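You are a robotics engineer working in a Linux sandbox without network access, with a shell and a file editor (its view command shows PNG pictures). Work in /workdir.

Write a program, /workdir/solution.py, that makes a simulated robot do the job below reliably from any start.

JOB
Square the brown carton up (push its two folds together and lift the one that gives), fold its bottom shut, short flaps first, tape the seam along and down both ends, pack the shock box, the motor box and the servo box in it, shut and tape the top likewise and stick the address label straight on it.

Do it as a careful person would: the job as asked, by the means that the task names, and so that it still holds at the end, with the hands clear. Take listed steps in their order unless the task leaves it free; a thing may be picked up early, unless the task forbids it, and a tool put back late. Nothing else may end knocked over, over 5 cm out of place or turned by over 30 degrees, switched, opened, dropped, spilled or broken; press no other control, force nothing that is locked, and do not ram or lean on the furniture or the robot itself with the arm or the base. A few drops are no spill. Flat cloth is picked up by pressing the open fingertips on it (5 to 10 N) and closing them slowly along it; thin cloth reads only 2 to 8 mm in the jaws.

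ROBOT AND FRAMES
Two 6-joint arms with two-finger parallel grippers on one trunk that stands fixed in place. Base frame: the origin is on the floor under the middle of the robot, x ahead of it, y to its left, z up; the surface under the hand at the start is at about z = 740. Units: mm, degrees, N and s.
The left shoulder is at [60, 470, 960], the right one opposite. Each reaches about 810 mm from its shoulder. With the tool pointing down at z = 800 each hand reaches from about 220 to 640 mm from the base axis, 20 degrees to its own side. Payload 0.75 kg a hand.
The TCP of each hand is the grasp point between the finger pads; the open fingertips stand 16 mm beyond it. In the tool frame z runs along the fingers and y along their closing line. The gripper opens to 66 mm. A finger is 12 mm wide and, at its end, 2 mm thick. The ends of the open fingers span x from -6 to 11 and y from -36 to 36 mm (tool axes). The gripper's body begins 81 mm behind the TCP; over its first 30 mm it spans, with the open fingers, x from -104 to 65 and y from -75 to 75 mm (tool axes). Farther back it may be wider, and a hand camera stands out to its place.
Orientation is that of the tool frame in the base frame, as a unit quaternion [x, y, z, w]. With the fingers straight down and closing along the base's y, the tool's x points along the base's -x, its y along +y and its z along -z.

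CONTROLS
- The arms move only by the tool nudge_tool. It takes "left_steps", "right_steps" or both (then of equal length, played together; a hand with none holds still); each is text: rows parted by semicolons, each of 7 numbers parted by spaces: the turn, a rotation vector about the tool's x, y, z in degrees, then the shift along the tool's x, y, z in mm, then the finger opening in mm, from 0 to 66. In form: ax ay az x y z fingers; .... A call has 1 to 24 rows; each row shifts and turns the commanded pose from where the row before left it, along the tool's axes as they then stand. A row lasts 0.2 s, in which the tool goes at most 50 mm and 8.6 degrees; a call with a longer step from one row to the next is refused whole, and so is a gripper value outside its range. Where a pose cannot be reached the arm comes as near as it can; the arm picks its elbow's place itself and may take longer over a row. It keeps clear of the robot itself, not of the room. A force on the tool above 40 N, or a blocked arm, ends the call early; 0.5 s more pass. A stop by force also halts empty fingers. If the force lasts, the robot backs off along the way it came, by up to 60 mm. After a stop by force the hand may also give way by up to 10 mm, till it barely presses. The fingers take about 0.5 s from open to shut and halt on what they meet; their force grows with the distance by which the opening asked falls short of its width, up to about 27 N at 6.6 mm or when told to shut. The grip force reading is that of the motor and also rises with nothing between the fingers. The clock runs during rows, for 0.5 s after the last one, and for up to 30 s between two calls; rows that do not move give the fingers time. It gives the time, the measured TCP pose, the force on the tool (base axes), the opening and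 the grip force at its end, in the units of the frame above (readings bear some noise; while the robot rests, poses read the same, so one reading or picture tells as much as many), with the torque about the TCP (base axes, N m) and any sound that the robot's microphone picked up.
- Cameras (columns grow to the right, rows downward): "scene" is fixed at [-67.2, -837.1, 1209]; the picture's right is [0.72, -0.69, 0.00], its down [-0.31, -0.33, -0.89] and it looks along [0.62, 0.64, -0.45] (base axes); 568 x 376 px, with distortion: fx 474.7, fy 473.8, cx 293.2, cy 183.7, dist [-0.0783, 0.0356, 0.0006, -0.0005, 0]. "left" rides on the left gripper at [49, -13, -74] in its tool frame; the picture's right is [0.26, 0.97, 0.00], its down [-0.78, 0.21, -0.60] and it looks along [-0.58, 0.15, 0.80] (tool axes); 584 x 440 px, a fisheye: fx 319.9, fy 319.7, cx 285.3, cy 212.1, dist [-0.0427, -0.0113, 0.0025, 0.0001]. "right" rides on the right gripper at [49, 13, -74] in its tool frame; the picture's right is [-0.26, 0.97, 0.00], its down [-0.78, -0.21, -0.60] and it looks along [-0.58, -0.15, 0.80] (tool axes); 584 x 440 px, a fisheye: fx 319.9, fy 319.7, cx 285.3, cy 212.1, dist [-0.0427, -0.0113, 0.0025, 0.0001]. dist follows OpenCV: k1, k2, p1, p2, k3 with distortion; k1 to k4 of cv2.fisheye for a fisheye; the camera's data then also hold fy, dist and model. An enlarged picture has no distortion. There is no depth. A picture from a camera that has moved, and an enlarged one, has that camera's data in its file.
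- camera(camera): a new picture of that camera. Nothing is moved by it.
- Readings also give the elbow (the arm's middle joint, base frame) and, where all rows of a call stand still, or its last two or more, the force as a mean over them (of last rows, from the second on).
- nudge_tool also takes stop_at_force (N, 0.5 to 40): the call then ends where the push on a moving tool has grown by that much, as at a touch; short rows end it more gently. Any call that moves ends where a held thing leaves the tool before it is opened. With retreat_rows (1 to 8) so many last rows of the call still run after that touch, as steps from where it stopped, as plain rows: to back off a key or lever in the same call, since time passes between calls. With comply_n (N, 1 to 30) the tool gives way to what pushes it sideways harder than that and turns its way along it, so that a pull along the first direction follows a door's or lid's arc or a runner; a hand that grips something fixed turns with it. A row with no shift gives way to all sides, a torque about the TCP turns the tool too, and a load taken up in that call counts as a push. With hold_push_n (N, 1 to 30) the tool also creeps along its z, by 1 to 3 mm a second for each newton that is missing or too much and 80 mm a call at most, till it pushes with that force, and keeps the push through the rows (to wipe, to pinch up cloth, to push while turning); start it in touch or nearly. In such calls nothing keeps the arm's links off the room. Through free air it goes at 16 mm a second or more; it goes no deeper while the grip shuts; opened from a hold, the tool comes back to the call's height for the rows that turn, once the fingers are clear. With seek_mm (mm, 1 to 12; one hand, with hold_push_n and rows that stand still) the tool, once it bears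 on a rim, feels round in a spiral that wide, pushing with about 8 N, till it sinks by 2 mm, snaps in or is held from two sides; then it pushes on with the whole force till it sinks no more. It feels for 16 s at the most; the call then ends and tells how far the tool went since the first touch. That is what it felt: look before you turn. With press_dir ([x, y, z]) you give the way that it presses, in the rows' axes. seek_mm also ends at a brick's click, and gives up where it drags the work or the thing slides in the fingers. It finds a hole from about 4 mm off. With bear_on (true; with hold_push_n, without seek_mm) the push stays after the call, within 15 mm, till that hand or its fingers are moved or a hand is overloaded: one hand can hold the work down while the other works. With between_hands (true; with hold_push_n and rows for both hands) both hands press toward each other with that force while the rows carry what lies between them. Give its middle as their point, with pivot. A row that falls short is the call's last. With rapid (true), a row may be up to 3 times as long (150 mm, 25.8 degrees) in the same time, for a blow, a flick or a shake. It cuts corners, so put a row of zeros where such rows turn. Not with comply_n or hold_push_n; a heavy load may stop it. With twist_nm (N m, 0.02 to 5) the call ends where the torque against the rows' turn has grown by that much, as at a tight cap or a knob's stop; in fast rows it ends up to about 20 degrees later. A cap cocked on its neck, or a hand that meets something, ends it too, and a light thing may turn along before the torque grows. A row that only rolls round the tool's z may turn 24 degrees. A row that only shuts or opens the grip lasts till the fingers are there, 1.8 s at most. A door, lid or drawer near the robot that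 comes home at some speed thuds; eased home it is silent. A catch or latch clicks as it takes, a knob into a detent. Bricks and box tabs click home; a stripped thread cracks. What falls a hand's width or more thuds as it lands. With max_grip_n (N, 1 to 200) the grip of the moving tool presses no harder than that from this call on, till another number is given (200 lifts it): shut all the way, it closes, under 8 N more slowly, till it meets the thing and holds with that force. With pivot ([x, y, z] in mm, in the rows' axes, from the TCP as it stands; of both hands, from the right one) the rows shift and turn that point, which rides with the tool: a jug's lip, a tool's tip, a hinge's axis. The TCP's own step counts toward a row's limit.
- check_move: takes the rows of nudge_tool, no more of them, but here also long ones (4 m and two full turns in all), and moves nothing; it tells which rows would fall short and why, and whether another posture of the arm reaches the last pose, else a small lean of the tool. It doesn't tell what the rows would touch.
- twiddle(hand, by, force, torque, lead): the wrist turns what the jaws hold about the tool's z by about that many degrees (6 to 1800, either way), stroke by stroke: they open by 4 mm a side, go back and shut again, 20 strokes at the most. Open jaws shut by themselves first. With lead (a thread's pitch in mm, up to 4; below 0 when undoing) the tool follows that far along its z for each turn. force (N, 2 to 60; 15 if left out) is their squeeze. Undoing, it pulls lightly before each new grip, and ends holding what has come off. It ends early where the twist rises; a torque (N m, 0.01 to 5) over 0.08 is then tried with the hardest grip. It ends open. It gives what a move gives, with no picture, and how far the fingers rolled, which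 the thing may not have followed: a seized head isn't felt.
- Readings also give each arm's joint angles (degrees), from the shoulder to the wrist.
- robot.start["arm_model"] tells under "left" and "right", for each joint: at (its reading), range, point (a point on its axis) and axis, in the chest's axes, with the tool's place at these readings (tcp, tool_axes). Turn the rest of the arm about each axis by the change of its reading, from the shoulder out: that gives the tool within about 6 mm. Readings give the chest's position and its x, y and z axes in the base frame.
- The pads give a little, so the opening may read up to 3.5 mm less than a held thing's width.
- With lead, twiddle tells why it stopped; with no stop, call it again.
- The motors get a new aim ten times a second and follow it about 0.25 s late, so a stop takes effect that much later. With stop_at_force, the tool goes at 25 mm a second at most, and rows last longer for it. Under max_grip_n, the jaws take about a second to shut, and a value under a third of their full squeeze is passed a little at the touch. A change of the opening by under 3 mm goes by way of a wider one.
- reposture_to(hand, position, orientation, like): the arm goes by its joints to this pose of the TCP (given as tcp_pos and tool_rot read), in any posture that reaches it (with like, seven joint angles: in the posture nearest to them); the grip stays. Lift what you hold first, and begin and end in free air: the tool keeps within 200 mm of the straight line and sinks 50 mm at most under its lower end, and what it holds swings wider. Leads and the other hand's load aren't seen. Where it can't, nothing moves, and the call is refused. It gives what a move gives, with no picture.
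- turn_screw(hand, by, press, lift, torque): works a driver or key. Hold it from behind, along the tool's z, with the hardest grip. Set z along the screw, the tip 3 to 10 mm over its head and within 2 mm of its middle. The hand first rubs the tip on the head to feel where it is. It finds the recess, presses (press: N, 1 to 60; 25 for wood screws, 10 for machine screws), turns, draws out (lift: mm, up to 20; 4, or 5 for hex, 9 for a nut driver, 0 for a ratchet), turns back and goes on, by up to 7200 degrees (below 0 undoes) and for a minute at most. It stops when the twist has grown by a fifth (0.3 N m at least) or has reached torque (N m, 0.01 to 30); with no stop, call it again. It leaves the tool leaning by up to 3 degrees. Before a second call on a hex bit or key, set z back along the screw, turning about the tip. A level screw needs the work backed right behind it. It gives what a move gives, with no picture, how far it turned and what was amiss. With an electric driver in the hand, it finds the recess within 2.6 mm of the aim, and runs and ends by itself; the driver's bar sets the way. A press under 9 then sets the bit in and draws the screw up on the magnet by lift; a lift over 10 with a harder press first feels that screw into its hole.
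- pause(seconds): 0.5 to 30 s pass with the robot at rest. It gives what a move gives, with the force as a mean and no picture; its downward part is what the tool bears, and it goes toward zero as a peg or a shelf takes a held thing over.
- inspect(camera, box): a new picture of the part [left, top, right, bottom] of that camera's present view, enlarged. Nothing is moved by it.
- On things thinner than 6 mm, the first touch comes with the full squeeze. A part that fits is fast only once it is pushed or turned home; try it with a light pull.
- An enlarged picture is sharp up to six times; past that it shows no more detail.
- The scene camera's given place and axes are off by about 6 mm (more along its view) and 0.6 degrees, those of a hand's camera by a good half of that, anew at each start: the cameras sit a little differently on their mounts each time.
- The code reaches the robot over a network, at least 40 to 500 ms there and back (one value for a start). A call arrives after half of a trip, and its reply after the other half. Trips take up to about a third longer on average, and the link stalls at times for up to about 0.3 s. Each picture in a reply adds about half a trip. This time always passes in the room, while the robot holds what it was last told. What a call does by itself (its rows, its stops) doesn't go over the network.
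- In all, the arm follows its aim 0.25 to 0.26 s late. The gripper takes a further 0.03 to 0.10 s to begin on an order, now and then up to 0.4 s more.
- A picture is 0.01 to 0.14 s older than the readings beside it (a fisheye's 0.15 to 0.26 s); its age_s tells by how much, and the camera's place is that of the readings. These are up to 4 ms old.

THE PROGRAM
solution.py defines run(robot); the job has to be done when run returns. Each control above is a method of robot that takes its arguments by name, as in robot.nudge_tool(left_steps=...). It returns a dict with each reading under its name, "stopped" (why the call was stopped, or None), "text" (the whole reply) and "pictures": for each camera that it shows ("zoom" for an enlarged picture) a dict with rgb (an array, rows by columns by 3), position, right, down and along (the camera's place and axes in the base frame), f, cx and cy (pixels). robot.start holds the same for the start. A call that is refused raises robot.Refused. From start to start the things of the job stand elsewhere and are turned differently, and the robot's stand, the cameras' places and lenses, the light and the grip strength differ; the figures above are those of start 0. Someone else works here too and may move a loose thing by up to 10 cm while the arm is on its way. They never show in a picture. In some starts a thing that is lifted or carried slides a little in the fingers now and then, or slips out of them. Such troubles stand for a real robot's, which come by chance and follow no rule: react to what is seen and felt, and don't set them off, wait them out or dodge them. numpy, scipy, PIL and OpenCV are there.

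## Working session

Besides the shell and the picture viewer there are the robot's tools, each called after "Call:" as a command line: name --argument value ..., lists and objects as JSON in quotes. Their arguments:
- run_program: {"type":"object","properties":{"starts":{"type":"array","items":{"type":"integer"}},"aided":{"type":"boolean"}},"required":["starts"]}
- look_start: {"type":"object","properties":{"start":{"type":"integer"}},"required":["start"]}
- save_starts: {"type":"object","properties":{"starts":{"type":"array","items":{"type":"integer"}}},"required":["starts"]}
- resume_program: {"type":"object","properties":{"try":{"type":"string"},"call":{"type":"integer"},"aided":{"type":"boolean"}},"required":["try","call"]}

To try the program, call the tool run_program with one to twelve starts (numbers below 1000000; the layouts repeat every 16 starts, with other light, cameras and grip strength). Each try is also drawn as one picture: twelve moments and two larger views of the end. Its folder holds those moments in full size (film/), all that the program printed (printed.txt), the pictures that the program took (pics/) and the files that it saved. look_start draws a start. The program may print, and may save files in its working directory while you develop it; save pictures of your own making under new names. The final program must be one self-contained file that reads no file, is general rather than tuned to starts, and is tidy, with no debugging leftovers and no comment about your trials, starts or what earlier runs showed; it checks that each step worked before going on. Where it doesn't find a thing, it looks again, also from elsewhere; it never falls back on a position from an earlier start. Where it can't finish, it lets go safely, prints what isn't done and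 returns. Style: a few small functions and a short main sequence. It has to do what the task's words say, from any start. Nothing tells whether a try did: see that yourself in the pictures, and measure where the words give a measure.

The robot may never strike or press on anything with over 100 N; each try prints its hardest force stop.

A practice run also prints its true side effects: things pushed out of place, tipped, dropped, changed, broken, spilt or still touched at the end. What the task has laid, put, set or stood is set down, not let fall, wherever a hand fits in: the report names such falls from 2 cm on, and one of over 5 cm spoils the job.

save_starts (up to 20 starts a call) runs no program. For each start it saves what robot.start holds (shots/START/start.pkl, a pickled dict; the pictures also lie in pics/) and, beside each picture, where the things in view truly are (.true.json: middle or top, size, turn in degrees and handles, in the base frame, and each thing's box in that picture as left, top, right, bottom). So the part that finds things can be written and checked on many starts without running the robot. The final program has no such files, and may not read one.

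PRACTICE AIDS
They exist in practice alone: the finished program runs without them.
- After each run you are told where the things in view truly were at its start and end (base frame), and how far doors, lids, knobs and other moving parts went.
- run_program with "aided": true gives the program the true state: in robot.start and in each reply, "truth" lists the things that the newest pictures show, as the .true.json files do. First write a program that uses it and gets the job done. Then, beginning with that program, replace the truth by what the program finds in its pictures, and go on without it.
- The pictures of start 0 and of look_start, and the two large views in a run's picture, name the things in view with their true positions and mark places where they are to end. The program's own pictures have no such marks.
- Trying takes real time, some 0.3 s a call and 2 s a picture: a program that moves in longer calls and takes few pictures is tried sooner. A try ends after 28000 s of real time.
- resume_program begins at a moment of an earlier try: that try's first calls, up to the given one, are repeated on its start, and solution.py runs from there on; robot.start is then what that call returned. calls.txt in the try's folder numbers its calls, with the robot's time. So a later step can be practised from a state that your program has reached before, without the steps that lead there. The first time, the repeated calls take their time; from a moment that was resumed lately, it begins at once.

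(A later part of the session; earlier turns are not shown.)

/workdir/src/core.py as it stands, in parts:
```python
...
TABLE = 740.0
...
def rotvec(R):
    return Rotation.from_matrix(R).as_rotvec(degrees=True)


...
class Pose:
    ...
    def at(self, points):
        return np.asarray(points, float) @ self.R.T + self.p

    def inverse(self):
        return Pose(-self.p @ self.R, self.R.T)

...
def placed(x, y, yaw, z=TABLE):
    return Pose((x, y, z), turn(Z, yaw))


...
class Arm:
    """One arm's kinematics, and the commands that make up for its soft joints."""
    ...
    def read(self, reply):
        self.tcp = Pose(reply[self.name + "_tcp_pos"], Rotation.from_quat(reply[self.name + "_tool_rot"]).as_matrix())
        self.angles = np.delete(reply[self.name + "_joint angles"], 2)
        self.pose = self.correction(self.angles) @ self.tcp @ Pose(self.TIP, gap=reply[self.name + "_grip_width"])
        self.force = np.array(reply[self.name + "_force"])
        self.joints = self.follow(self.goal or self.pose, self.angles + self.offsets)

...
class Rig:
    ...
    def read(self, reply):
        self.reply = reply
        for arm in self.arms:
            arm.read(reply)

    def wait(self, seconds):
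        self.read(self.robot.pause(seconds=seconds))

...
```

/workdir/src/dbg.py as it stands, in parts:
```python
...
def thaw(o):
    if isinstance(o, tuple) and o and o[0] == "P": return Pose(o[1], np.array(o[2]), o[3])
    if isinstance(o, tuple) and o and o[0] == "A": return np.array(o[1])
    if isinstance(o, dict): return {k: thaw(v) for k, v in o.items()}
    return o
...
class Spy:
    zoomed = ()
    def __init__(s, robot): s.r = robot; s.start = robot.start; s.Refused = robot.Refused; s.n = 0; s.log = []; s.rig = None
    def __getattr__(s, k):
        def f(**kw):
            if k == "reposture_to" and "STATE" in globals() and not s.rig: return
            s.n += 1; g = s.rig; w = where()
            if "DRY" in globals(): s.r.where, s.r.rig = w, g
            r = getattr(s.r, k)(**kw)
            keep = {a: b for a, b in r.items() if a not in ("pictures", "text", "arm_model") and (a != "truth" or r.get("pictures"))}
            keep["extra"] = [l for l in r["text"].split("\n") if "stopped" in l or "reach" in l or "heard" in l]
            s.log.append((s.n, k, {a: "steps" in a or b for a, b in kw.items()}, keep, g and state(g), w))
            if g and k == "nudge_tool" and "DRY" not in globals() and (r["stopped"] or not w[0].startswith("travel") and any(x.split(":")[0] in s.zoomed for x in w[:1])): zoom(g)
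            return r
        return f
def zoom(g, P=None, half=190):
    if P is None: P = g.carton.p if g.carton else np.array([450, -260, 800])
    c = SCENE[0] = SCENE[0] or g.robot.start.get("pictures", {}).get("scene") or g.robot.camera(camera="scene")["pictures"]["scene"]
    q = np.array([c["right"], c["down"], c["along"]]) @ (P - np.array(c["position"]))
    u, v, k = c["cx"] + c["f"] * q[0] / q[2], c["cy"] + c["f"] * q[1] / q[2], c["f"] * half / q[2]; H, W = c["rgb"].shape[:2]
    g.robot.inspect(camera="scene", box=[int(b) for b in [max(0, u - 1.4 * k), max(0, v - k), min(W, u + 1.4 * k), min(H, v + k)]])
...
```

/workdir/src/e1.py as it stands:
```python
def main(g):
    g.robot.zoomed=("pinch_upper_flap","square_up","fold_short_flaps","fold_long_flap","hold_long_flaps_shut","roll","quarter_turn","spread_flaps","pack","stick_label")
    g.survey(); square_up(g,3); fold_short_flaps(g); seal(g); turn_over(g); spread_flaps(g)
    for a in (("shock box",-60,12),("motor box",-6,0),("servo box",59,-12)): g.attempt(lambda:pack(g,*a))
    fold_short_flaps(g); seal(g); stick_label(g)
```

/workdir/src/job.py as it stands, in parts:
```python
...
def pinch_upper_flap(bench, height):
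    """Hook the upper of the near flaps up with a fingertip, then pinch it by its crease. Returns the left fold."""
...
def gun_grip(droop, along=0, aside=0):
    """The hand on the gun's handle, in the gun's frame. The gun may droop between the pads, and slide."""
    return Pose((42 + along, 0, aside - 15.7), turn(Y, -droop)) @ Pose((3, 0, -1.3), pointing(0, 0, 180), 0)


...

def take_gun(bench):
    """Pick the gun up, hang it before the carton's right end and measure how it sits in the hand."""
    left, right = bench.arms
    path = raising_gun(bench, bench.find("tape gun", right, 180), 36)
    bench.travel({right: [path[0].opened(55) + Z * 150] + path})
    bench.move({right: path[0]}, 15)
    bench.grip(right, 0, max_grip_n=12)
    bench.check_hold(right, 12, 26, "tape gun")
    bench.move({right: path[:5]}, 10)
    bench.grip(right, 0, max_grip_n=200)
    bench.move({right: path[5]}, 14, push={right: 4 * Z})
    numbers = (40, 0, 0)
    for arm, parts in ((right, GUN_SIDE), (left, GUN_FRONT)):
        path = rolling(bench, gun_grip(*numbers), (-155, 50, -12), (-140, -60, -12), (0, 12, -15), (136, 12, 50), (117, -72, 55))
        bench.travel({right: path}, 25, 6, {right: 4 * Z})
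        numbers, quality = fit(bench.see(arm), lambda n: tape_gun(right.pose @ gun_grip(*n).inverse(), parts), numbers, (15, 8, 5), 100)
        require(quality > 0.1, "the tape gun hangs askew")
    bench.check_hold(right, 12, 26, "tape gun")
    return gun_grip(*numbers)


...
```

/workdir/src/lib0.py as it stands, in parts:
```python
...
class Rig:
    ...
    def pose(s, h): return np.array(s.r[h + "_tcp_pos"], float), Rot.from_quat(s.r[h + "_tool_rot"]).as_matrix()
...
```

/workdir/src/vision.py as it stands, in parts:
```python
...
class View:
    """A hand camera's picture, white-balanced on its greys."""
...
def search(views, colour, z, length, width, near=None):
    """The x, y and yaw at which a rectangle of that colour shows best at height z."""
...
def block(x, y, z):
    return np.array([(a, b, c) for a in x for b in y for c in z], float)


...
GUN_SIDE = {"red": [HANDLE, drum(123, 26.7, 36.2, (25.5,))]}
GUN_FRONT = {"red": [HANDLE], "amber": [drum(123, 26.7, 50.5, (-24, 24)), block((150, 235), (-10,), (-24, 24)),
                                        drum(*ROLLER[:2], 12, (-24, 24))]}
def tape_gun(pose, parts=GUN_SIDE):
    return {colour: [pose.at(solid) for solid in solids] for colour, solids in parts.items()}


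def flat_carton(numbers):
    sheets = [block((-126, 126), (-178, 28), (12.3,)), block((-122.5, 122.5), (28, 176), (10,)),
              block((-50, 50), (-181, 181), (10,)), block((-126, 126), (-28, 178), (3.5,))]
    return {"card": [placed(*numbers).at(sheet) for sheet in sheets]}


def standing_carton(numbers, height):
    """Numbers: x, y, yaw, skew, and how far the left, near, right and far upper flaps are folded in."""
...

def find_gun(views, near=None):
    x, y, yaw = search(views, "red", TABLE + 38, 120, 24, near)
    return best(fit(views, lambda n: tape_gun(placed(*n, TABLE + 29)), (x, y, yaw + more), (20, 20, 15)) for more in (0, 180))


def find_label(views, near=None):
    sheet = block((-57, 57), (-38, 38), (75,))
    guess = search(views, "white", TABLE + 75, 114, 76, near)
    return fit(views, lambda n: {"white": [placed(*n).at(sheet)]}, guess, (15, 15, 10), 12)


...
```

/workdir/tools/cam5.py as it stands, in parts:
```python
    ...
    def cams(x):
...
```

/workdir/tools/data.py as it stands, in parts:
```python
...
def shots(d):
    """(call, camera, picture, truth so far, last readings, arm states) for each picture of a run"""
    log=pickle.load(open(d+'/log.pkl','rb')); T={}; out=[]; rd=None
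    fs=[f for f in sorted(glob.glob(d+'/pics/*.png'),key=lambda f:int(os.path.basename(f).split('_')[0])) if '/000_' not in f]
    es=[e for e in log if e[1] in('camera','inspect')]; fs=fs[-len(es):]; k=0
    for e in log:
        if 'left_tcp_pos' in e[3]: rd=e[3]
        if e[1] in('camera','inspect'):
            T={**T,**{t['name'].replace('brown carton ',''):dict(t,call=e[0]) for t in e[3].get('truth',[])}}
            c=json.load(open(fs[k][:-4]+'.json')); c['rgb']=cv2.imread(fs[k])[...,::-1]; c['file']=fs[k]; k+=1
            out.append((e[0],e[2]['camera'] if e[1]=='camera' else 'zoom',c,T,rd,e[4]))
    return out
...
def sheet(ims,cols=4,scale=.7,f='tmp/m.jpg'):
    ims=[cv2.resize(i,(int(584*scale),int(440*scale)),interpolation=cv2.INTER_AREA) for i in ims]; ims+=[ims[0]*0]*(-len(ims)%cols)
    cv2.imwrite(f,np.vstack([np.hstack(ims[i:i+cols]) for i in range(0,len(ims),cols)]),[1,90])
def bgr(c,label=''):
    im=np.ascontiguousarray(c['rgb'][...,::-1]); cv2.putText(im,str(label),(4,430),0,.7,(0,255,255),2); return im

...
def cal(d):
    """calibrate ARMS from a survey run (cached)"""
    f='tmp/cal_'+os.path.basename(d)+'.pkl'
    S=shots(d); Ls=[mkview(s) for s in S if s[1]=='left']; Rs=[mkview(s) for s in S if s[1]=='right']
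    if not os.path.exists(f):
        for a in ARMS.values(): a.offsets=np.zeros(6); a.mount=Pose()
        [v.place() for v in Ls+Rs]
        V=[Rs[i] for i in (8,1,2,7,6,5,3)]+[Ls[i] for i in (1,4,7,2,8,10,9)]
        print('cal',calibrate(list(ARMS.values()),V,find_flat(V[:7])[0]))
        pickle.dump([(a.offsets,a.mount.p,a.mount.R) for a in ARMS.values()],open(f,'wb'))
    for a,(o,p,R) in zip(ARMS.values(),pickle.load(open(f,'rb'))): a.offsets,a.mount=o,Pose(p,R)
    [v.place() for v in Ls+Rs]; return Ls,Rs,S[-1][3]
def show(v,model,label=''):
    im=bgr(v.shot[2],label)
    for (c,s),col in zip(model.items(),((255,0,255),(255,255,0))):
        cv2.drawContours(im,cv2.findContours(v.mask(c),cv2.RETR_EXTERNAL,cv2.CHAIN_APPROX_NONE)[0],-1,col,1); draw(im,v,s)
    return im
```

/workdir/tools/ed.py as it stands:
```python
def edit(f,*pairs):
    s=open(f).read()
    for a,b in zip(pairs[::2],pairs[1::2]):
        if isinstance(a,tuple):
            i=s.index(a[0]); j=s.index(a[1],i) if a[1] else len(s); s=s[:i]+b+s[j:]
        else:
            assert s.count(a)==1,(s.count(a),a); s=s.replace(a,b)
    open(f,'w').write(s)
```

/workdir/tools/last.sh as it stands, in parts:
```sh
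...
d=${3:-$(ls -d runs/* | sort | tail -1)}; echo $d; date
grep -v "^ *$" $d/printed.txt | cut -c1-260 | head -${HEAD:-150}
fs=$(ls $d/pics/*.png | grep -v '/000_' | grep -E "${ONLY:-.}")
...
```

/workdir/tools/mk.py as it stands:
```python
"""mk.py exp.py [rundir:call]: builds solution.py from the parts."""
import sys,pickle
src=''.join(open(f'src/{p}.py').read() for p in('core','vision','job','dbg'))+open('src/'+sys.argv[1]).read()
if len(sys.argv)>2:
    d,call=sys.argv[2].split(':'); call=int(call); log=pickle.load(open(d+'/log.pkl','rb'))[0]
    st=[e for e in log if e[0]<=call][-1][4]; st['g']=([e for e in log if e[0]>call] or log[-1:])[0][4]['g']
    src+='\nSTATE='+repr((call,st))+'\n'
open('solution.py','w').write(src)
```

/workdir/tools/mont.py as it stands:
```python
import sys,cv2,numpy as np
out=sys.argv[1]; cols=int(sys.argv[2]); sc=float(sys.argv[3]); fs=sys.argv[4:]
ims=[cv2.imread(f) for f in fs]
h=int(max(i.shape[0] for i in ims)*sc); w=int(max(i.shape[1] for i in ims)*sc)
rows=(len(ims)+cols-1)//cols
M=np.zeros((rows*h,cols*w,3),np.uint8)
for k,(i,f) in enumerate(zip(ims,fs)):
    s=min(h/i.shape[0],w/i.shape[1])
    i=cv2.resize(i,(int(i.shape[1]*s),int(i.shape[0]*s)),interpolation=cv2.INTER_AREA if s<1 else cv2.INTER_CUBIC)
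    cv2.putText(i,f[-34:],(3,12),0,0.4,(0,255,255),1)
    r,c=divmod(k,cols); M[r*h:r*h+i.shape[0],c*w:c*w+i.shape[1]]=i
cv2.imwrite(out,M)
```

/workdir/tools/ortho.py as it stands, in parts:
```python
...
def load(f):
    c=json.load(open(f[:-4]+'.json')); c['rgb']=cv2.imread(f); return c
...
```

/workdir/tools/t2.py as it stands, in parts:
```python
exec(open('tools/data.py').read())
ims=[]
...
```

```bash
cd /workdir && python3 - <<'E'
import sys; sys.path.insert(0,'tools')
from ed import edit
edit('tools/data.py',
"log=pickle.load(open(d+'/log.pkl','rb')); T={}","log=pickle.load(open(d+'/log.pkl','rb')); log=log[0] if isinstance(log,tuple) else log; T={}",
"c,T,rd,e[4]))","c,T,rd,e[4],e[5:] and e[5]))")
open('tools/data.py','a').write('''
exec(open('src/dbg.py').read().split('def state')[0])
def rd(a):
    """run dir from '54', '54:2' or 's2' (the newest run of that start)"""
    ds=sorted(glob.glob('runs/*'))
    if not a: return ds[-1]
    if a[0]=='s': return [d for d in ds if d.endswith('_start'+a[1:])][-1]
    n,_,s=a.partition(':'); return [d for d in ds if int(d[5:8])==int(n) and (not s or d.endswith('start'+s))][0]
def view(s):
    a=Arm(s[1],1 if s[1]=='right' else -1); vars(a).update(thaw(s[5][s[1]])); v=View(s[2],a); v.shot=s; return v
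def wh(w,n=2): return ' '.join(x.split(':')[0][:12]+':'+x.split(':')[1] for x in w[:n])
''')
E
cat > tools/v.py <<'E'
"""v.py run [t lo hi]|[z lo hi cols scale]|[c lo hi]|[m lo hi]: notes, zooms, camera pictures with fits, moves"""
import sys; sys.path.insert(0,'tools')
from data import *
A=sys.argv[1:]; d=rd(A[0] if A else ''); mode=A[1] if len(A)>1 else 't'; lo,hi=(int(A[2]),int(A[3])) if len(A)>3 else (0,9999)
log,notes=pickle.load(open(d+'/log.pkl','rb')); ONLY=os.environ.get('ONLY','.'); import re
def truth(call):
    T={}
    for e in log:
        if e[0]<=call: T.update({t['name'].replace('brown carton ',''):dict(t,call=e[0]) for t in e[3].get('truth',[])})
    return T
if 't' in mode:
    print(d,open(d+'/printed.txt').read().strip()[-900:]); ev=[]
    for c,k,w,o in notes:
        if k=='fit':
            if any(c2==c and k2=='fit' and w2==w and o2[1]>o[1] for c2,k2,w2,o2 in notes) and 'survey' not in ''.join(w): continue
            if 'survey' in ''.join(w) and o[1]<.3: continue
            s=f'{o[0]} q{o[1]:.2f}'
            if w[0].startswith('locate'):
                t=truth(c).get('inside')
                if t: s+=f" true {np.round(t['top'][:2])} {t['yaw']%180:.0f} @{t['call']}"
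        else: s=str(o)[:200]
        ev.append((c,k,wh(w),s))
    for e in log:
        if e[3]['extra']: ev.append((e[0],'x',wh(e[5]),' '.join(e[3]['extra'])[:200]))
    for e in sorted(ev,key=lambda e:e[0]):
        if lo<=e[0]<=hi and re.search(ONLY,e[2]+e[1]): print(re.sub(' +',' ',' '.join(map(str,e))))
if 'm' in mode:
    for e in log:
        if lo<=e[0]<=hi and e[1] in('nudge_tool','pause') and e[4] and re.search(ONLY,' '.join(e[5])):
            s=f"{e[0]} {e[3]['clock']:.0f}s {wh(e[5],1) if not e[5][0].startswith(('roll','travel')) else wh(e[5])}"
            for h in('left','right'):
                if h+'_steps' in e[2]:
                    a=Arm(h,1 if h=='right' else -1); vars(a).update(thaw(e[4][h])); a.read(e[3])
                    s+=f" {h[0].upper()}{np.round(a.goal.p).astype(int)} e{a.pose.p-a.goal.p} a{np.linalg.norm(rotvec(a.goal.R.T@a.pose.R)):.0f} g{a.pose.gap:.1f} f{np.round(a.force).astype(int)}"
            if e[1]!='pause': print(re.sub(' +',' ',s))
if 'z' in mode or 'c' in mode:
    S=[s for s in shots(d) if lo<=s[0]<=hi and ('z' if s[1]=='zoom' else 'c') in mode and s[1]!='scene' and re.search(ONLY,' '.join(s[6]))]; ims=[]
    for s in S:
        lab=f"{s[0]} {wh([x for x in s[6] if not x.startswith('zoom')],1)}"
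        if s[1]=='zoom' or 'r' in mode: ims.append(bgr(s[2],lab)); continue
        v=view(s); ns=[n for n in notes if n[1]=='fit' and 0<=n[0]-s[0]<2]; m={}
        if ns:
            c,_,w,(n,q)=max(ns,key=lambda n:n[3][1]); f=w[0].split(':')[0]; g=thaw(s[5]['g']); lab+=f' {q:.2f}'
            if f=='locate': m=standing_carton(n,g['carton'].p[2]-TABLE)
            if f=='find_flat': m=flat_carton(n)
            if f=='find_gun': m=tape_gun(placed(*n,TABLE+29))
            if f=='find_label': m={'white':[placed(*n).at(block((-57,57),(-38,38),(75,)))]}
            if f=='take_gun': m=tape_gun(thaw(s[5]['right'])['pose']@gun_grip(*n).inverse(),GUN_SIDE if s[1]=='right' else GUN_FRONT)
        ims.append(show(v,m,lab))
    cols=int(A[4]) if len(A)>4 else 4 if len(ims)>6 else 3 if len(ims)>4 else 2
    sheet(ims,cols,float(A[5]) if len(A)>5 else min(1,2.6/cols)); print(len(ims),'pictures')
E
python3 tools/v.py 54 tmzc 24 70
```

```text
runs/054_start2 FAILED the right hand does not hold the flap
35 cal survey:628 0.511325056048086
35 fit find_flat:526 survey:630 [ 393. -241.5 5.7] q0.99
35 fit find_gun:531 survey:630 [ 369.5 -569.9 4.4] q0.90
35 fit find_gun:531 survey:630 [ 369.2 -569.9 184.2] q0.43
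35 fit find_label:537 survey:630 [574. 18. -11.7] q0.63
35 fit find_box:544 survey:630 [335.7 180.3 77.8] q0.47
35 fit find_box:544 survey:630 [335.7 180.3 77.8] q0.47
35 fit find_box:544 survey:630 [335.7 180.3 77.8] q0.47
35 fit find_box:544 survey:630 [ 427.4 223.2 -103.6] q0.47
35 fit find_box:544 survey:630 [ 427.4 223.1 -103.6] q0.48
35 fit find_box:544 survey:630 [ 427.4 223.2 -103.6] q0.47
35 fit find_box:544 survey:630 [402.3 108.6 77.9] q0.65
35 fit find_box:544 survey:630 [402.3 108.6 77.9] q0.65
35 fit find_box:544 survey:630 [402.3 108.6 77.9] q0.65
40 fit find_flat:526 find:647 [ 393.5 -240.9 5.6] q0.90
47 fit find_flat:526 find:647 [ 450. -251.9 -1.6] q0.91
64 FAIL require:18 check_hold:293 ('the right hand does not hold the flap',)
24 44s travel:287 look_round:620 L[275 1 940] e[-4.1 0.7 -2. ] a0 g65.9 f[-2 4 -1] R[ 323 -250 940] e[ 0.3 -0.3 0.9] a0 g66.0 f[3 2 0]
28 49s travel:287 look_round:620 L[464 89 894] e[ 0.6 1.8 -0. ] a0 g65.9 f[ 0 -1 0] R[ 398 -508 962] e[-1.1 -0.2 -1.4] a0 g66.0 f[-4 2 -2]
32 55s travel:287 look_round:620 L[ 424 8 1028] e[-1.1 0.9 -4.2] a0 g65.9 f[ 0 0 -4] R[ 308 -458 974] e[ 0.3 -0.4 0.1] a0 g66.0 f[ 4 -2 -1]
36 71s travel:287 park:675 L[ 524 331 1113] e[-0.7 0.9 -1.4] a0 g65.9 f[ 5 -3 0]
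37 74s travel:287 park:675 L[ 340 380 1020] e[-1.5 0.5 0.9] a0 g65.9 f[ 4 -1 1]
38 77s travel:287 find:645 R[ 313 -269 1036] e[-1.5 -0.4 0.4] a0 g66.0 f[-3 -2 -2]
41 80s travel:287 slide_into_r:716 R[ 394 -251 820] e[ 1.8 -0.3 0.8] a0 g66.0 f[1 2 1]
42 82s slide_into_r:717 R[ 394 -251 750] e[ 2.1 -0.8 1.9] a0 g66.0 f[0 0 3]
43 86s slide_into_r:718 R[ 459 -270 750] e[-7. 8.6 1.5] a1 g65.7 f[-9 0 13]
44 87s slide_into_r:719 R[ 459 -270 820] e[ 0. -1.2 -1. ] a0 g66.1 f[ 1 0 -4]
45 89s travel:287 find:645 R[ 313 -268 1036] e[ 0.8 -1.1 1.8] a0 g66.1 f[4 3 2]
48 96s travel:287 pinch_upper_:735 L[354 -94 839] e[-3.4 1.5 -3.3] a1 g65.9 f[-3 6 2] R[ 328 -316 868] e[0.5 2.2 1.2] a0 g66.1 f[0 0 2]
49 98s pinch_upper_:736 L[354 -94 749] e[-2.2 -1.6 2.8] a1 g65.8 f[-2 2 4] R[ 328 -316 780] e[0.8 2. 1.1] a0 g66.1 f[ 0 -3 3]
51 100s pinch_upper_:737 L[354 -94 749] e[-3.1 -1.4 0.8] a3 g65.9 f[ 4 -10 18] R[ 328 -316 763] e[0.8 2.7 4.1] a1 g64.3 f[-10 -4 16]
53 103s pinch_upper_:739 R[ 350 -317 770] e[-1.1 2.8 0.7] a1 g65.8 f[-4 -1 -1]
55 104s pinch_upper_:740 R[ 350 -317 770] e[ 0.3 1.4 -0.4] a1 g6.6 f[-1 -3 -1]
57 107s pinch_upper_:743 R[ 365 -318 810] e[-3.5 4.7 -2. ] a3 g6.8 f[-3 1 -6]
59 108s pinch_upper_:744 R[ 365 -318 810] e[-1.4 3. -0. ] a1 g24.0 f[-1 0 -5]
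61 111s pinch_upper_:745 R[ 391 -318 761] e[-0.9 2.6 0.1] a1 g20.6 f[-3 -1 3]
63 112s pinch_upper_:746 R[ 391 -318 761] e[1.9 2.5 2.5] a2 g10.2 f[-6 -3 7]
17 pictures
```

View /workdir/tmp/m.jpg

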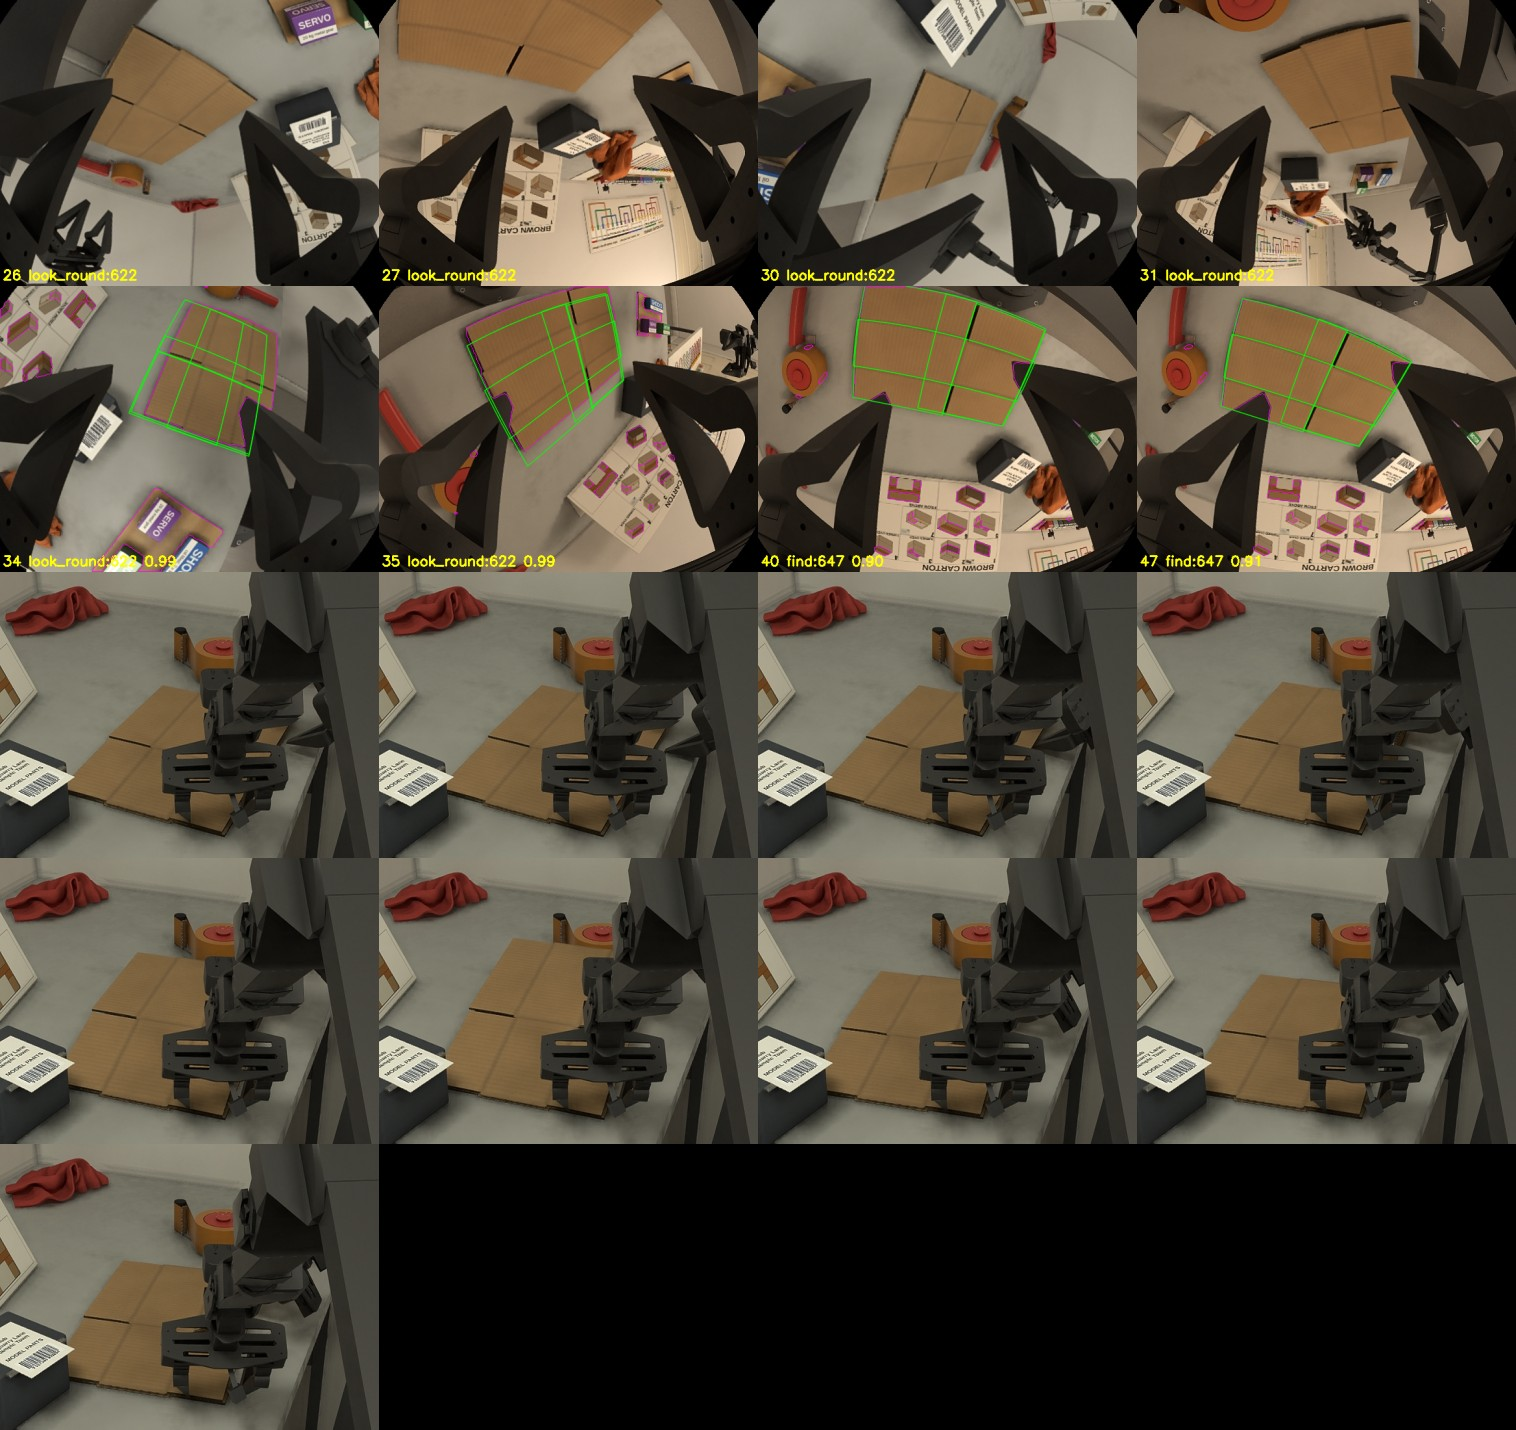

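```bash
cd /workdir && sed -n 1,32p src/e1_027.py | cut -c1-250; for r in 025 026 027; do for d in runs/${r}_*; do echo $d; grep -v "^ *$" $d/printed.txt | head -16 | cut -c1-200; done; done | head -70
```

```text
def main(g):
    L,R=g.arms
    B=placed(410,-230,105)
    hand=Pose((-13,-76,65),axes(-Z*cos(10)+Y*sin(10),-X))
    way=[Pose(B.p+Z*(125*cos(a)+75*sin(a)+30+a*.3)+X*a,turn(Z,105-a/6)@turn(X,-a))@hand for a in (90,70,50,30,15,0)]
    g.move({R:way[0]},speed=20); pic(g)
    g.move({R:way[1:3]},speed=20); pic(g)
    g.move({R:way[3:]},speed=20); pic(g)
    st=way[-1]+Z*-30
    g.move({R:st+Z*-3},speed=5); pic(g)
    g.grip(R,30); pic(g)
    g.move({R:st+Z*85}); pic(g); pic(g,"right")
    for t in g.robot.truth.values():
        if "wall" in t["name"]: print(t)
runs/025_start6
4   T: label[585 154 815]y-96.0t0 carton[ 503 -113  742]y-97.0t0 bbf=0 bw=178 fbf=0 ftf=0 in[ 459 -108  818] lbf=0 ltf=0 lw=2 rbf=0 feeder[611 151 777]y-96.0t0 motor[344 120 767]y-77.0t0 servo[319 233
5 main r [374 -215 874] e[0.4 0.3 -0.2] r[0 0 0] F[2 4 -4] g66.1
6 main r [366 -259 867] e[-0.  0.9 -0.8] r[0 0 0] F[3 4 -4] g66.1
7 main l [485 -65 846] e[-3.2 1.1 -2.7] r[0 0 0] F[-6 7 0] g0.0
8 main l [487 -66 767] e[-1.7 0. -2.2] r[0 0 0] F[1 0 2] g0.0
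8 main r [365 -260 789] e[-0.4 0.4 1.1] r[0 0 0] F[-1 -2 3] g66.1
9 main l [488 -67 753] e[-1. -1.4 3.6] r[0 0 0] F[-5 7 6] g0.0
9 main r [365 -259 776] e[-0.2 1.1 0.3] r[0 0 0] F[-2 -2 3] g66.1
10 main l [488 -68 752] e[-0.7 -2.  3.2] r[0 0 0] F[0 -1 14] g0.0
11 main r [365 -259 771] e[-0.6 1.3 2. ] r[0 0 0] F[-7 -4 12] g65.5
12   T: carton[ 505 -116  742]y-97.0t0 btf=0 in[ 461 -111  818] gun[ 435 -467  769]y-4.0t0
13 main r [386 -265 773] e[-2.9 1. -1. ] r[0 0 0] F[-6 -3 4] g66.1
15 main r [386 -266 771] e[-2.3 0.1 -2.8] r[-1 1 1] F[-4 -3 1] g4.9
16   T: carton[ 512 -112  742]y-93.0t0 bbf=-15 in[ 468 -110  818] rbf=1
17 main r [411 -268 805] e[-5.  1.7 -4.9] r[0 0 1] F[-2 1 -7] g2.4
18 main r [412 -269 806] e[-4.  1.2 -4.2] r[0 0 0] F[-1 1 -6] g23.8
runs/026_start6
4   T: label[585 154 815]y-96.0t0 carton[ 503 -113  742]y-97.0t0 bbf=0 bw=178 fbf=0 ftf=0 in[ 459 -108  818] lbf=0 ltf=0 lw=2 rbf=0 feeder[611 151 777]y-96.0t0 motor[344 120 767]y-77.0t0 servo[319 233
5 main r [365 -259 868] e[-0.3 0.9 0.2] r[0 0 0] F[2 3 -3] g66.1
6 main l [487 -65 847] e[-1.9 1. -2.3] r[1 0 0] F[-7 7 1] g59.9
7 main l [487 -64 767] e[-1.9 1.6 -2. ] r[0 0 0] F[-1 0 1] g59.9
7 main r [364 -261 787] e[-1.2 -0.5 -0.5] r[0 0 0] F[-1 -2 3] g66.1
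8 main l [488 -66 753] e[-0.6 -0.2 3.6] r[0 0 0] F[-6 7 7] g59.9
8 main r [365 -259 776] e[-0.3 1.  0. ] r[0 0 0] F[-1 -3 3] g66.1
9 main l [489 -67 752] e[0.1 -1.  3.2] r[0 0 -1] F[0 0 16] g60.1
10 main r [365 -259 769] e[-0.2 1.  0. ] r[0 0 0] F[-2 -3 3] g66.1
11   T: carton[ 505 -117  742]y-97.0t0 btf=0 in[ 461 -111  818] gun[ 435 -467  769]y-4.0t0
12 main r [385 -266 770] e[-3.7 0.7 -1.4] r[0 0 0] F[-7 -4 5] g66.1
13   T: carton[ 507 -116  742]y-96.0t0 bbf=-1 in[ 463 -111  818]
14 main r [386 -268 767] e[-2.7 -1.5 -4.2] r[-1 1 1] F[-6 -3 0] g5.1
15   T: carton[ 514 -113  742]y-93.0t0 bbf=-18 in[ 470 -111  818]
16 main r [411 -266 805] e[-6.3 4.7 -5.3] r[0 0 1] F[0 2 -8] g2.5
17 main r [411 -267 804] e[-6.5 4.6 -5.5] r[0 1 1] F[-1 0 -2] g24.6
runs/027_start6
31 main r [435 -243 946] e[-0.1 -0. -1.9] r[0 0 0] F[2 3 -4] g2.2
32   T: label[585 154 815]y-96.0t0 carton[ 532 -189  806]y-89.0t7 bbf=-17 btf=0 bw=105 fbf=1 in[ 479 -191  876] lbf=0 lw=75 rbf=0 rtf=0 rw=75 motor[344 120 767]y-77.0t0 servo[319 233 762]y-77.0t0 shoc
33 main r [459 -245 1020] e[-1.7 -1.6 -3.2] r[-1 0 0] F[-4 -3 -2] g2.2
34   T: carton[ 432 -201  846]y-83.0t34 bbf=-18 in[ 437 -202  935]
35 main r [487 -225 960] e[0.3 -1.9 0.3] r[0 0 0] F[-7 -4 -2] g2.2
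36   T: carton[ 335 -202  866]y-76.0t83 bbf=-17 bw=111 in[ 404 -185  919] ltf=-1 lw=69 rw=69
37 main r [490 -224 944] e[3.6 -0.7 16.6] r[1 -2 0] F[5 1 21] g2.4
38   T: carton[ 330 -203  866]y-76.0t90 bbf=-11 btf=1 in[ 405 -185  911]
39 main r [491 -223 943] e[4.1 -0.2 16.3] r[1 -2 0] F[6 3 1] g30.7
40   T: carton[ 331 -203  866]y-76.0t90 bbf=-18 btf=2 in[ 405 -184  911]
41 main r [486 -225 1014] e[-0.6 -1.7 -0.9] r[0 0 0] F[-10 -5 -4] g30.7
42   T: carton[ 337 -201  866]y-76.0t90 in[ 412 -183  911] feeder[611 151 777]y-96.0t0
{'name': 'brown carton left wall', 'centre': [389.0, -106.0, 866.0], 'moves': 'turns', 'axis': [0.0, 0.0, 1.0], 'pivot': [463.0, -117.0, 866.0], 'now': 69.3, 'shut_open': [90.0, 0.0]}
{'name': 'brown carton back wall', 'centre': [489.0, -218.0, 866.0], 'moves': 'turns', 'axis': [0.0, 0.0, 1.0], 'pivot': [512.0, -321.0, 866.0], 'now': 110.7, 'shut_open': [90.0, 0.0]}
{'name': 'brown carton right wall', 'centre': [438.0, -314.0, 866.0], 'moves': 'turns', 'axis': [0.0, 0.0, 1.0], 'pivot': [363.0, -303.0, 866.0], 'now': 69.3, 'shut_open': [90.0, 0.0]}
```

```bash
cd /workdir && cut -c1-250 src/e1_026.py | head -36; grep -v "^ *$" runs/026_start6/printed.txt | sed -n 16,24p | cut -c1-200; python3 tools/v.py 54 z 52 60 2 1.2
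```

```text
def flat(g):
    t=g.robot.truth["brown carton"]; C=placed(*t["centre"][:2],t["yaw"]+90)
    return C@Pose((0,107,0))      # origin: middle of the left fold; x along the tube, -y across to the right fold
def main(g):
    L,R=g.arms; pic(g); C=flat(g); S=270; RO=-90
    P=C.at((-20,-62,9)); hold=Pose(P,pointing(heading(P-L.shoulder),33),60)
    sg=np.sign(pointing(0,52,RO)[2,1])
    low=lambda d,z,w=66: C@Pose((d,-S,z),pointing(0,52,RO))@Pose((0,(w/2+2)*sg,0),gap=w)
    g.travel({R:low(-140,100)}); g.travel({L:hold+Z*100})
    g.move({L:hold+Z*20,R:low(-140,20)})
    g.move({L:hold,R:low(-140,8)},speed=8)
    g.move({L:[hold]*5},push={L:-Z*12})
    g.move({R:low(-140,1)},speed=3)
    z0=1+(R.pose.p-R.goal.p)[2]; pic(g,"right"); C=flat(g)
    g.move({R:[low(-140,z0+3),low(-119,z0+3)]},speed=4); pic(g,"right")
    g.grip(R,0); pic(g,"right"); C=flat(g)
    along=lambda r,phi,tilt,gap: C@Pose((-51-r*cos(phi),-S,10.5+r*sin(phi)),pointing(0,tilt,RO),gap)
    g.move({R:[along(70,30,48,0),along(70,45,42,0),along(70,58,36,0)]},speed=6)
    g.grip(R,24); pic(g,"right"); C=flat(g)
    g.move({R:[along(55,55,40,24),along(35,42,48,24),along(15,45,50,20)]},speed=6)
    g.grip(R,0); pic(g,"right"); C=flat(g)
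    g.move({L:[hold+Z*60,hold+(-80,200,200)]},speed=20)
    def held(F,al,th,phi):
        d1=-Y*cos(al)+Z*sin(al); d2=-Y*cos(al-th)+Z*sin(al-th); n=Y*sin(al-th)+Z*cos(al-th)
        z=X*cos(phi)-n*sin(phi)
        return C@Pose(F+d1*152+d2*(S-152)-X*51-z*15,axes(z,d2))
    F0=Z*5; F1=-Y*150+Z*3
    g.move({R:[held(F0+(F1-F0)*k/8+Z*min(20,10*k),2+108*k/8,2,max(10,40-6*k)) for k in range(1,9)]},speed=25,spin=6); pic(g)
    g.move({R:[held(F1,110+.35*t,t,p) for t,p in ((2,10),(20,10),(45,10),(75,10),(105,10),(130,12),(142,18))]},speed=10,spin=4); pic(g)
    g.move({R:[held(F1,110+.35*t,t,15) for t in (120,90)]+[held(F1+Z*60,130,90,15)]},speed=20); pic(g)
    B=placed(410,-230,105)
    st=B@Pose((-13,-76,190),axes(-Z*cos(10)+Y*sin(10),-X))
    g.move({R:st+Z*50},speed=20); pic(g)
    g.move({R:st+Z*10},speed=10); pic(g)
    g.move({R:st+Z*-3},speed=5); pic(g)
    g.grip(R,30); pic(g)
17 main r [411 -267 804] e[-6.5 4.6 -5.5] r[0 1 1] F[-1 0 -2] g24.6
18   T: carton[ 515 -114  742]y-92.0t0 bbf=-44 in[ 471 -112  818]
19 main r [446 -274 761] e[-1.9 0.9 -0.5] r[0 0 0] F[-4 -2 4] g20.0
20 main r [449 -274 763] e[1.3 0.6 2.2] r[-1 0 1] F[-6 -4 8] g2.9
21   T: carton[ 522 -111  742]y-88.0t0 bbf=-35 in[ 478 -113  818] rw=2
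22 main l [408 135 947] e[-0.5 0.5 -1.9] r[0 0 0] F[4 -4 -1] g59.8
23 main r [453 -66 1013] e[-1.4 -0.1 -4. ] r[0 1 0] F[-2 -6 1] g2.2
24   T: carton[ 527 -116  865]y82.0t105 bbf=-20 bw=177 ftf=1 in[469 -51 849] lw=3 rw=3
25 main r [455 -116 881] e[-1.4 4.  2.3] r[1 0 0] F[-1 2 3] g2.2
5 pictures
```

```bash
cd /workdir && ls runs/026_start6/pics | head -20; python3 tools/mont.py tmp/m.jpg 3 0.9 $(ls runs/026_start6/pics/*right.png | grep -v /000_ | head -5)
```

```text
000_left.json
000_left.png
000_right.json
000_right.png
000_scene.json
000_scene.png
004_scene.json
004_scene.png
013_right.json
013_right.png
016_right.json
016_right.png
018_right.json
018_right.png
022_right.json
022_right.png
026_right.json
026_right.png
031_scene.json
031_scene.png
```

View /workdir/tmp/m.jpg

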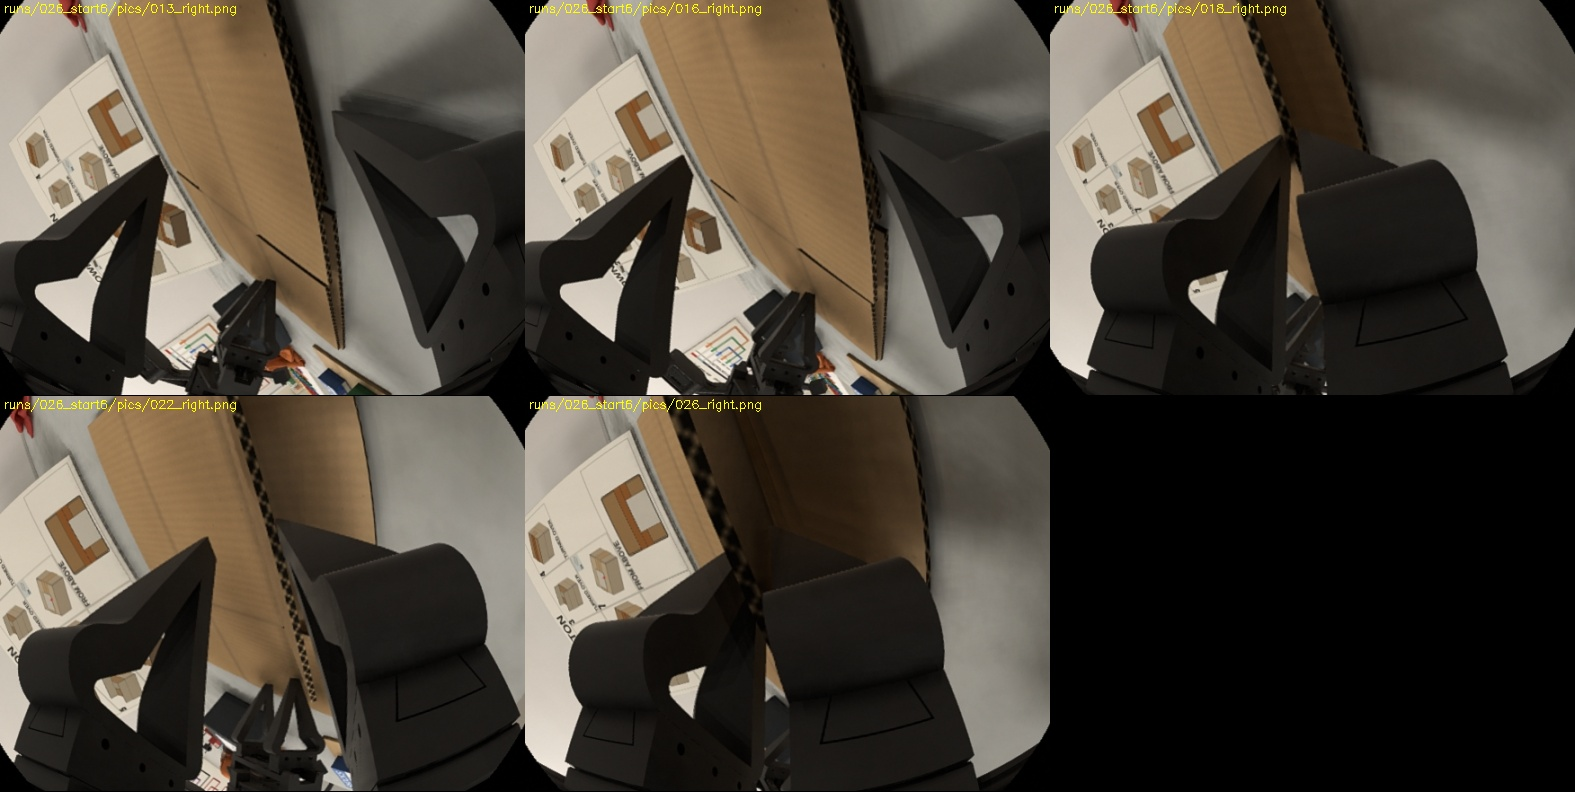

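```bash
cd /workdir && python3 - <<'E'
import sys; sys.path.insert(0,'tools')
from ed import edit
edit('src/dbg.py',
"    zoomed = ()\n","    zoomed = (); cams = {}\n",
"""for x in w[:1])): zoom(g)
""","""for x in w[:1])):
                cam = s.cams.get(w[0].split(":")[0])
                if cam: s.camera(camera=cam)
                else: zoom(g)
""")
open('src/e2.py','w').write('''def main(g):
    global slide_into_reach
    g.robot.zoomed=("pinch_upper_flap",); g.robot.cams={"pinch_upper_flap":"right"}
    slide_into_reach=lambda b:b.places["flat carton"]
    try: pinch_upper_flap(g,3)
    finally: g.wait(1); print(g.right.pose.gap)
''')
E
python3 tools/mk.py e2.py runs/054_start2:47; sed -n 44,66p runs/054_start2/calls.txt | cut -c1-150
```

```text
44 87.1 s nudge_tool
45 89.3 s nudge_tool
46 90.3 s pause
47 90.4 s camera
48 95.5 s nudge_tool
49 97.5 s nudge_tool
50 97.6 s inspect
51 100.3 s nudge_tool
52 100.3 s inspect
53 102.6 s nudge_tool
54 102.7 s inspect
55 104.1 s nudge_tool
56 104.2 s inspect
57 106.8 s nudge_tool
58 106.9 s inspect
59 108.1 s nudge_tool
60 108.2 s inspect
61 111.1 s nudge_tool
62 111.2 s inspect
63 112.5 s nudge_tool
64 112.5 s inspect
65 112.7 s inspect
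```

Call:
resume_program --try "054_start2" --call 47 --aided true

```text
start 2: the program ran to its end; ended at 116 s after 21 calls; force stops 0; side effects: none; picture: runs/055_start2/film.png
truly, at the start (base frame, mm): brown carton middle [383.0, -174.0, 742.0], turned -86.0 degrees; shock box middle [338.0, 175.0, 758.0], turned 76.0 degrees; brown carton inside top [338.0, -178.0, 818.0], turned -86.0 degrees; motor box middle [430.0, 214.0, 767.0], turned 76.0 degrees; servo box middle [402.0, 101.0, 762.0], turned 76.0 degrees; address label middle [575.0, 7.0, 815.0], turned -103.0 degrees; spares board middle [381.0, 175.0, 743.0], turned 76.0 degrees; brown carton left bottom flap middle [296.0, -151.0, 748.0], turned to 0.0 degrees (shut 90.0, open 0.0); brown carton left wall middle [380.0, -144.0, 748.0], turned to 2.0 degrees (shut 90.0, open 0.0); brown carton front bottom flap middle [294.0, -181.0, 742.0], turned to 0.0 degrees (shut 90.0, open 0.0); brown carton left top flap middle [465.0, -138.0, 748.0], turned to 0.0 degrees (shut 90.0, open 0.0); brown carton back bottom flap middle [306.0, -331.0, 751.0], turned to 0.0 degrees (shut 90.0, open 0.0); brown carton front top flap middle [471.0, -167.0, 742.0], turned to 0.0 degrees (shut 90.0, open 0.0); brown carton back wall middle [394.0, -324.0, 751.0], turned to 178.0 degrees (shut 90.0, open 0.0); label feeder middle [600.0, 1.0, 777.0], turned -103.0 degrees; brown carton back top flap middle [483.0, -317.0, 751.0], turned to 0.0 degrees (shut 90.0, open 0.0)
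truly, at the end (base frame, mm): brown carton middle [467.0, -184.0, 742.0], turned -88.0 degrees; shock box middle [338.0, 175.0, 758.0], turned 76.0 degrees; brown carton inside top [422.0, -186.0, 819.0], turned -88.0 degrees; motor box middle [430.0, 214.0, 767.0], turned 76.0 degrees; servo box middle [402.0, 101.0, 762.0], turned 76.0 degrees; address label middle [575.0, 7.0, 815.0], turned -103.0 degrees; brown carton back bottom flap middle [384.0, -338.0, 752.0], turned to -0.5 degrees (shut 90.0, open 0.0); brown carton right bottom flap middle [389.0, -367.0, 745.0], turned to -0.4 degrees (shut 90.0, open 0.0); brown carton left bottom flap middle [380.0, -158.0, 748.0], turned to 0.8 degrees (shut 90.0, open 0.0); brown carton back wall middle [473.0, -334.0, 751.0], turned to 178.0 degrees (shut 90.0, open 0.0); brown carton front bottom flap middle [378.0, -188.0, 742.0], turned to -0.4 degrees (shut 90.0, open 0.0); brown carton left wall middle [465.0, -154.0, 748.0], turned to 2.0 degrees (shut 90.0, open 0.0); brown carton back top flap middle [562.0, -330.0, 751.0], turned to -0.1 degrees (shut 90.0, open 0.0); brown carton left top flap middle [550.0, -150.0, 749.0], turned to -0.6 degrees (shut 90.0, open 0.0); brown carton front top flap middle [555.0, -180.0, 742.0], turned to 1.0 degrees (shut 90.0, open 0.0); red tape gun middle [443.0, -558.0, 769.0], turned 3.0 degrees
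truly, parts that move: brown carton left bottom flap turns from 90 (shut) to 0 (open) degrees: 0 at the start, 0 to 1.1 on the way, 0.8 at the end; brown carton left wall turns from 90 (shut) to 0 (open) degrees: 2 at the start, 2 to 5.3 on the way, 2 at the end; brown carton front bottom flap turns from 90 (shut) to 0 (open) degrees: 0 at the start, -0.7 to 0.1 on the way, -0.4 at the end; brown carton left top flap turns from 90 (shut) to 0 (open) degrees: 0 at the start, -0.7 to 0 on the way, -0.6 at the end; brown carton back bottom flap turns from 90 (shut) to 0 (open) degrees: 0 at the start, -10.9 to 0 on the way, -0.5 at the end; brown carton front top flap turns from 90 (shut) to 0 (open) degrees: 0 at the start, 0 to 1.1 on the way, 1 at the end; brown carton back wall turns from 90 (shut) to 0 (open) degrees: 178 at the start, 174.7 to 178 on the way, 178 at the end; brown carton back top flap turns from 90 (shut) to 0 (open) degrees: 0 at the start, -0.2 to 0 on the way, -0.1 at the end
```

```bash
cd /workdir; python3 tools/v.py 55 tmcr 0 99 3 0.85
```

```text
runs/055_start2 0.1
FAILED the right hand does not hold the flap
65 FAIL require:18 check_hold:293 ('the right hand does not hold the flap',)
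49 96s travel:287 pinch_upper_:735 L[354 -94 839] e[-3.6 1. -2.8] a1 g65.9 f[-4 6 1] R[ 328 -316 868] e[0.9 2.3 1.1] a0 g66.0 f[0 0 2]
50 98s pinch_upper_:736 L[354 -94 749] e[-3. -0.3 1.5] a1 g65.9 f[-4 8 6] R[ 328 -316 780] e[0.6 3.5 1.2] a1 g66.0 f[-1 -2 2]
52 101s pinch_upper_:737 L[354 -94 749] e[-2.6 2.6 -2.5] a3 g65.9 f[ 3 -6 18] R[ 328 -316 763] e[0.4 3. 4. ] a1 g64.1 f[-11 -4 18]
54 104s pinch_upper_:739 R[ 350 -317 770] e[-0.7 2. -0. ] a1 g65.9 f[-4 -2 -1]
56 105s pinch_upper_:740 R[ 350 -317 770] e[1.7 1.1 0.4] a1 g5.9 f[-3 -1 0]
58 108s pinch_upper_:743 R[ 365 -318 810] e[0.1 1.6 1. ] a1 g6.3 f[-1 1 -3]
60 109s pinch_upper_:744 R[ 365 -318 810] e[0.9 1.5 1.6] a0 g24.2 f[-1 1 -2]
62 112s pinch_upper_:745 R[ 391 -318 761] e[0.6 2. 1.5] a0 g20.0 f[-2 -1 3]
64 114s pinch_upper_:746 R[ 391 -318 761] e[2.3 2.3 2.3] a1 g0.1 f[0 0 2]
8 pictures
```

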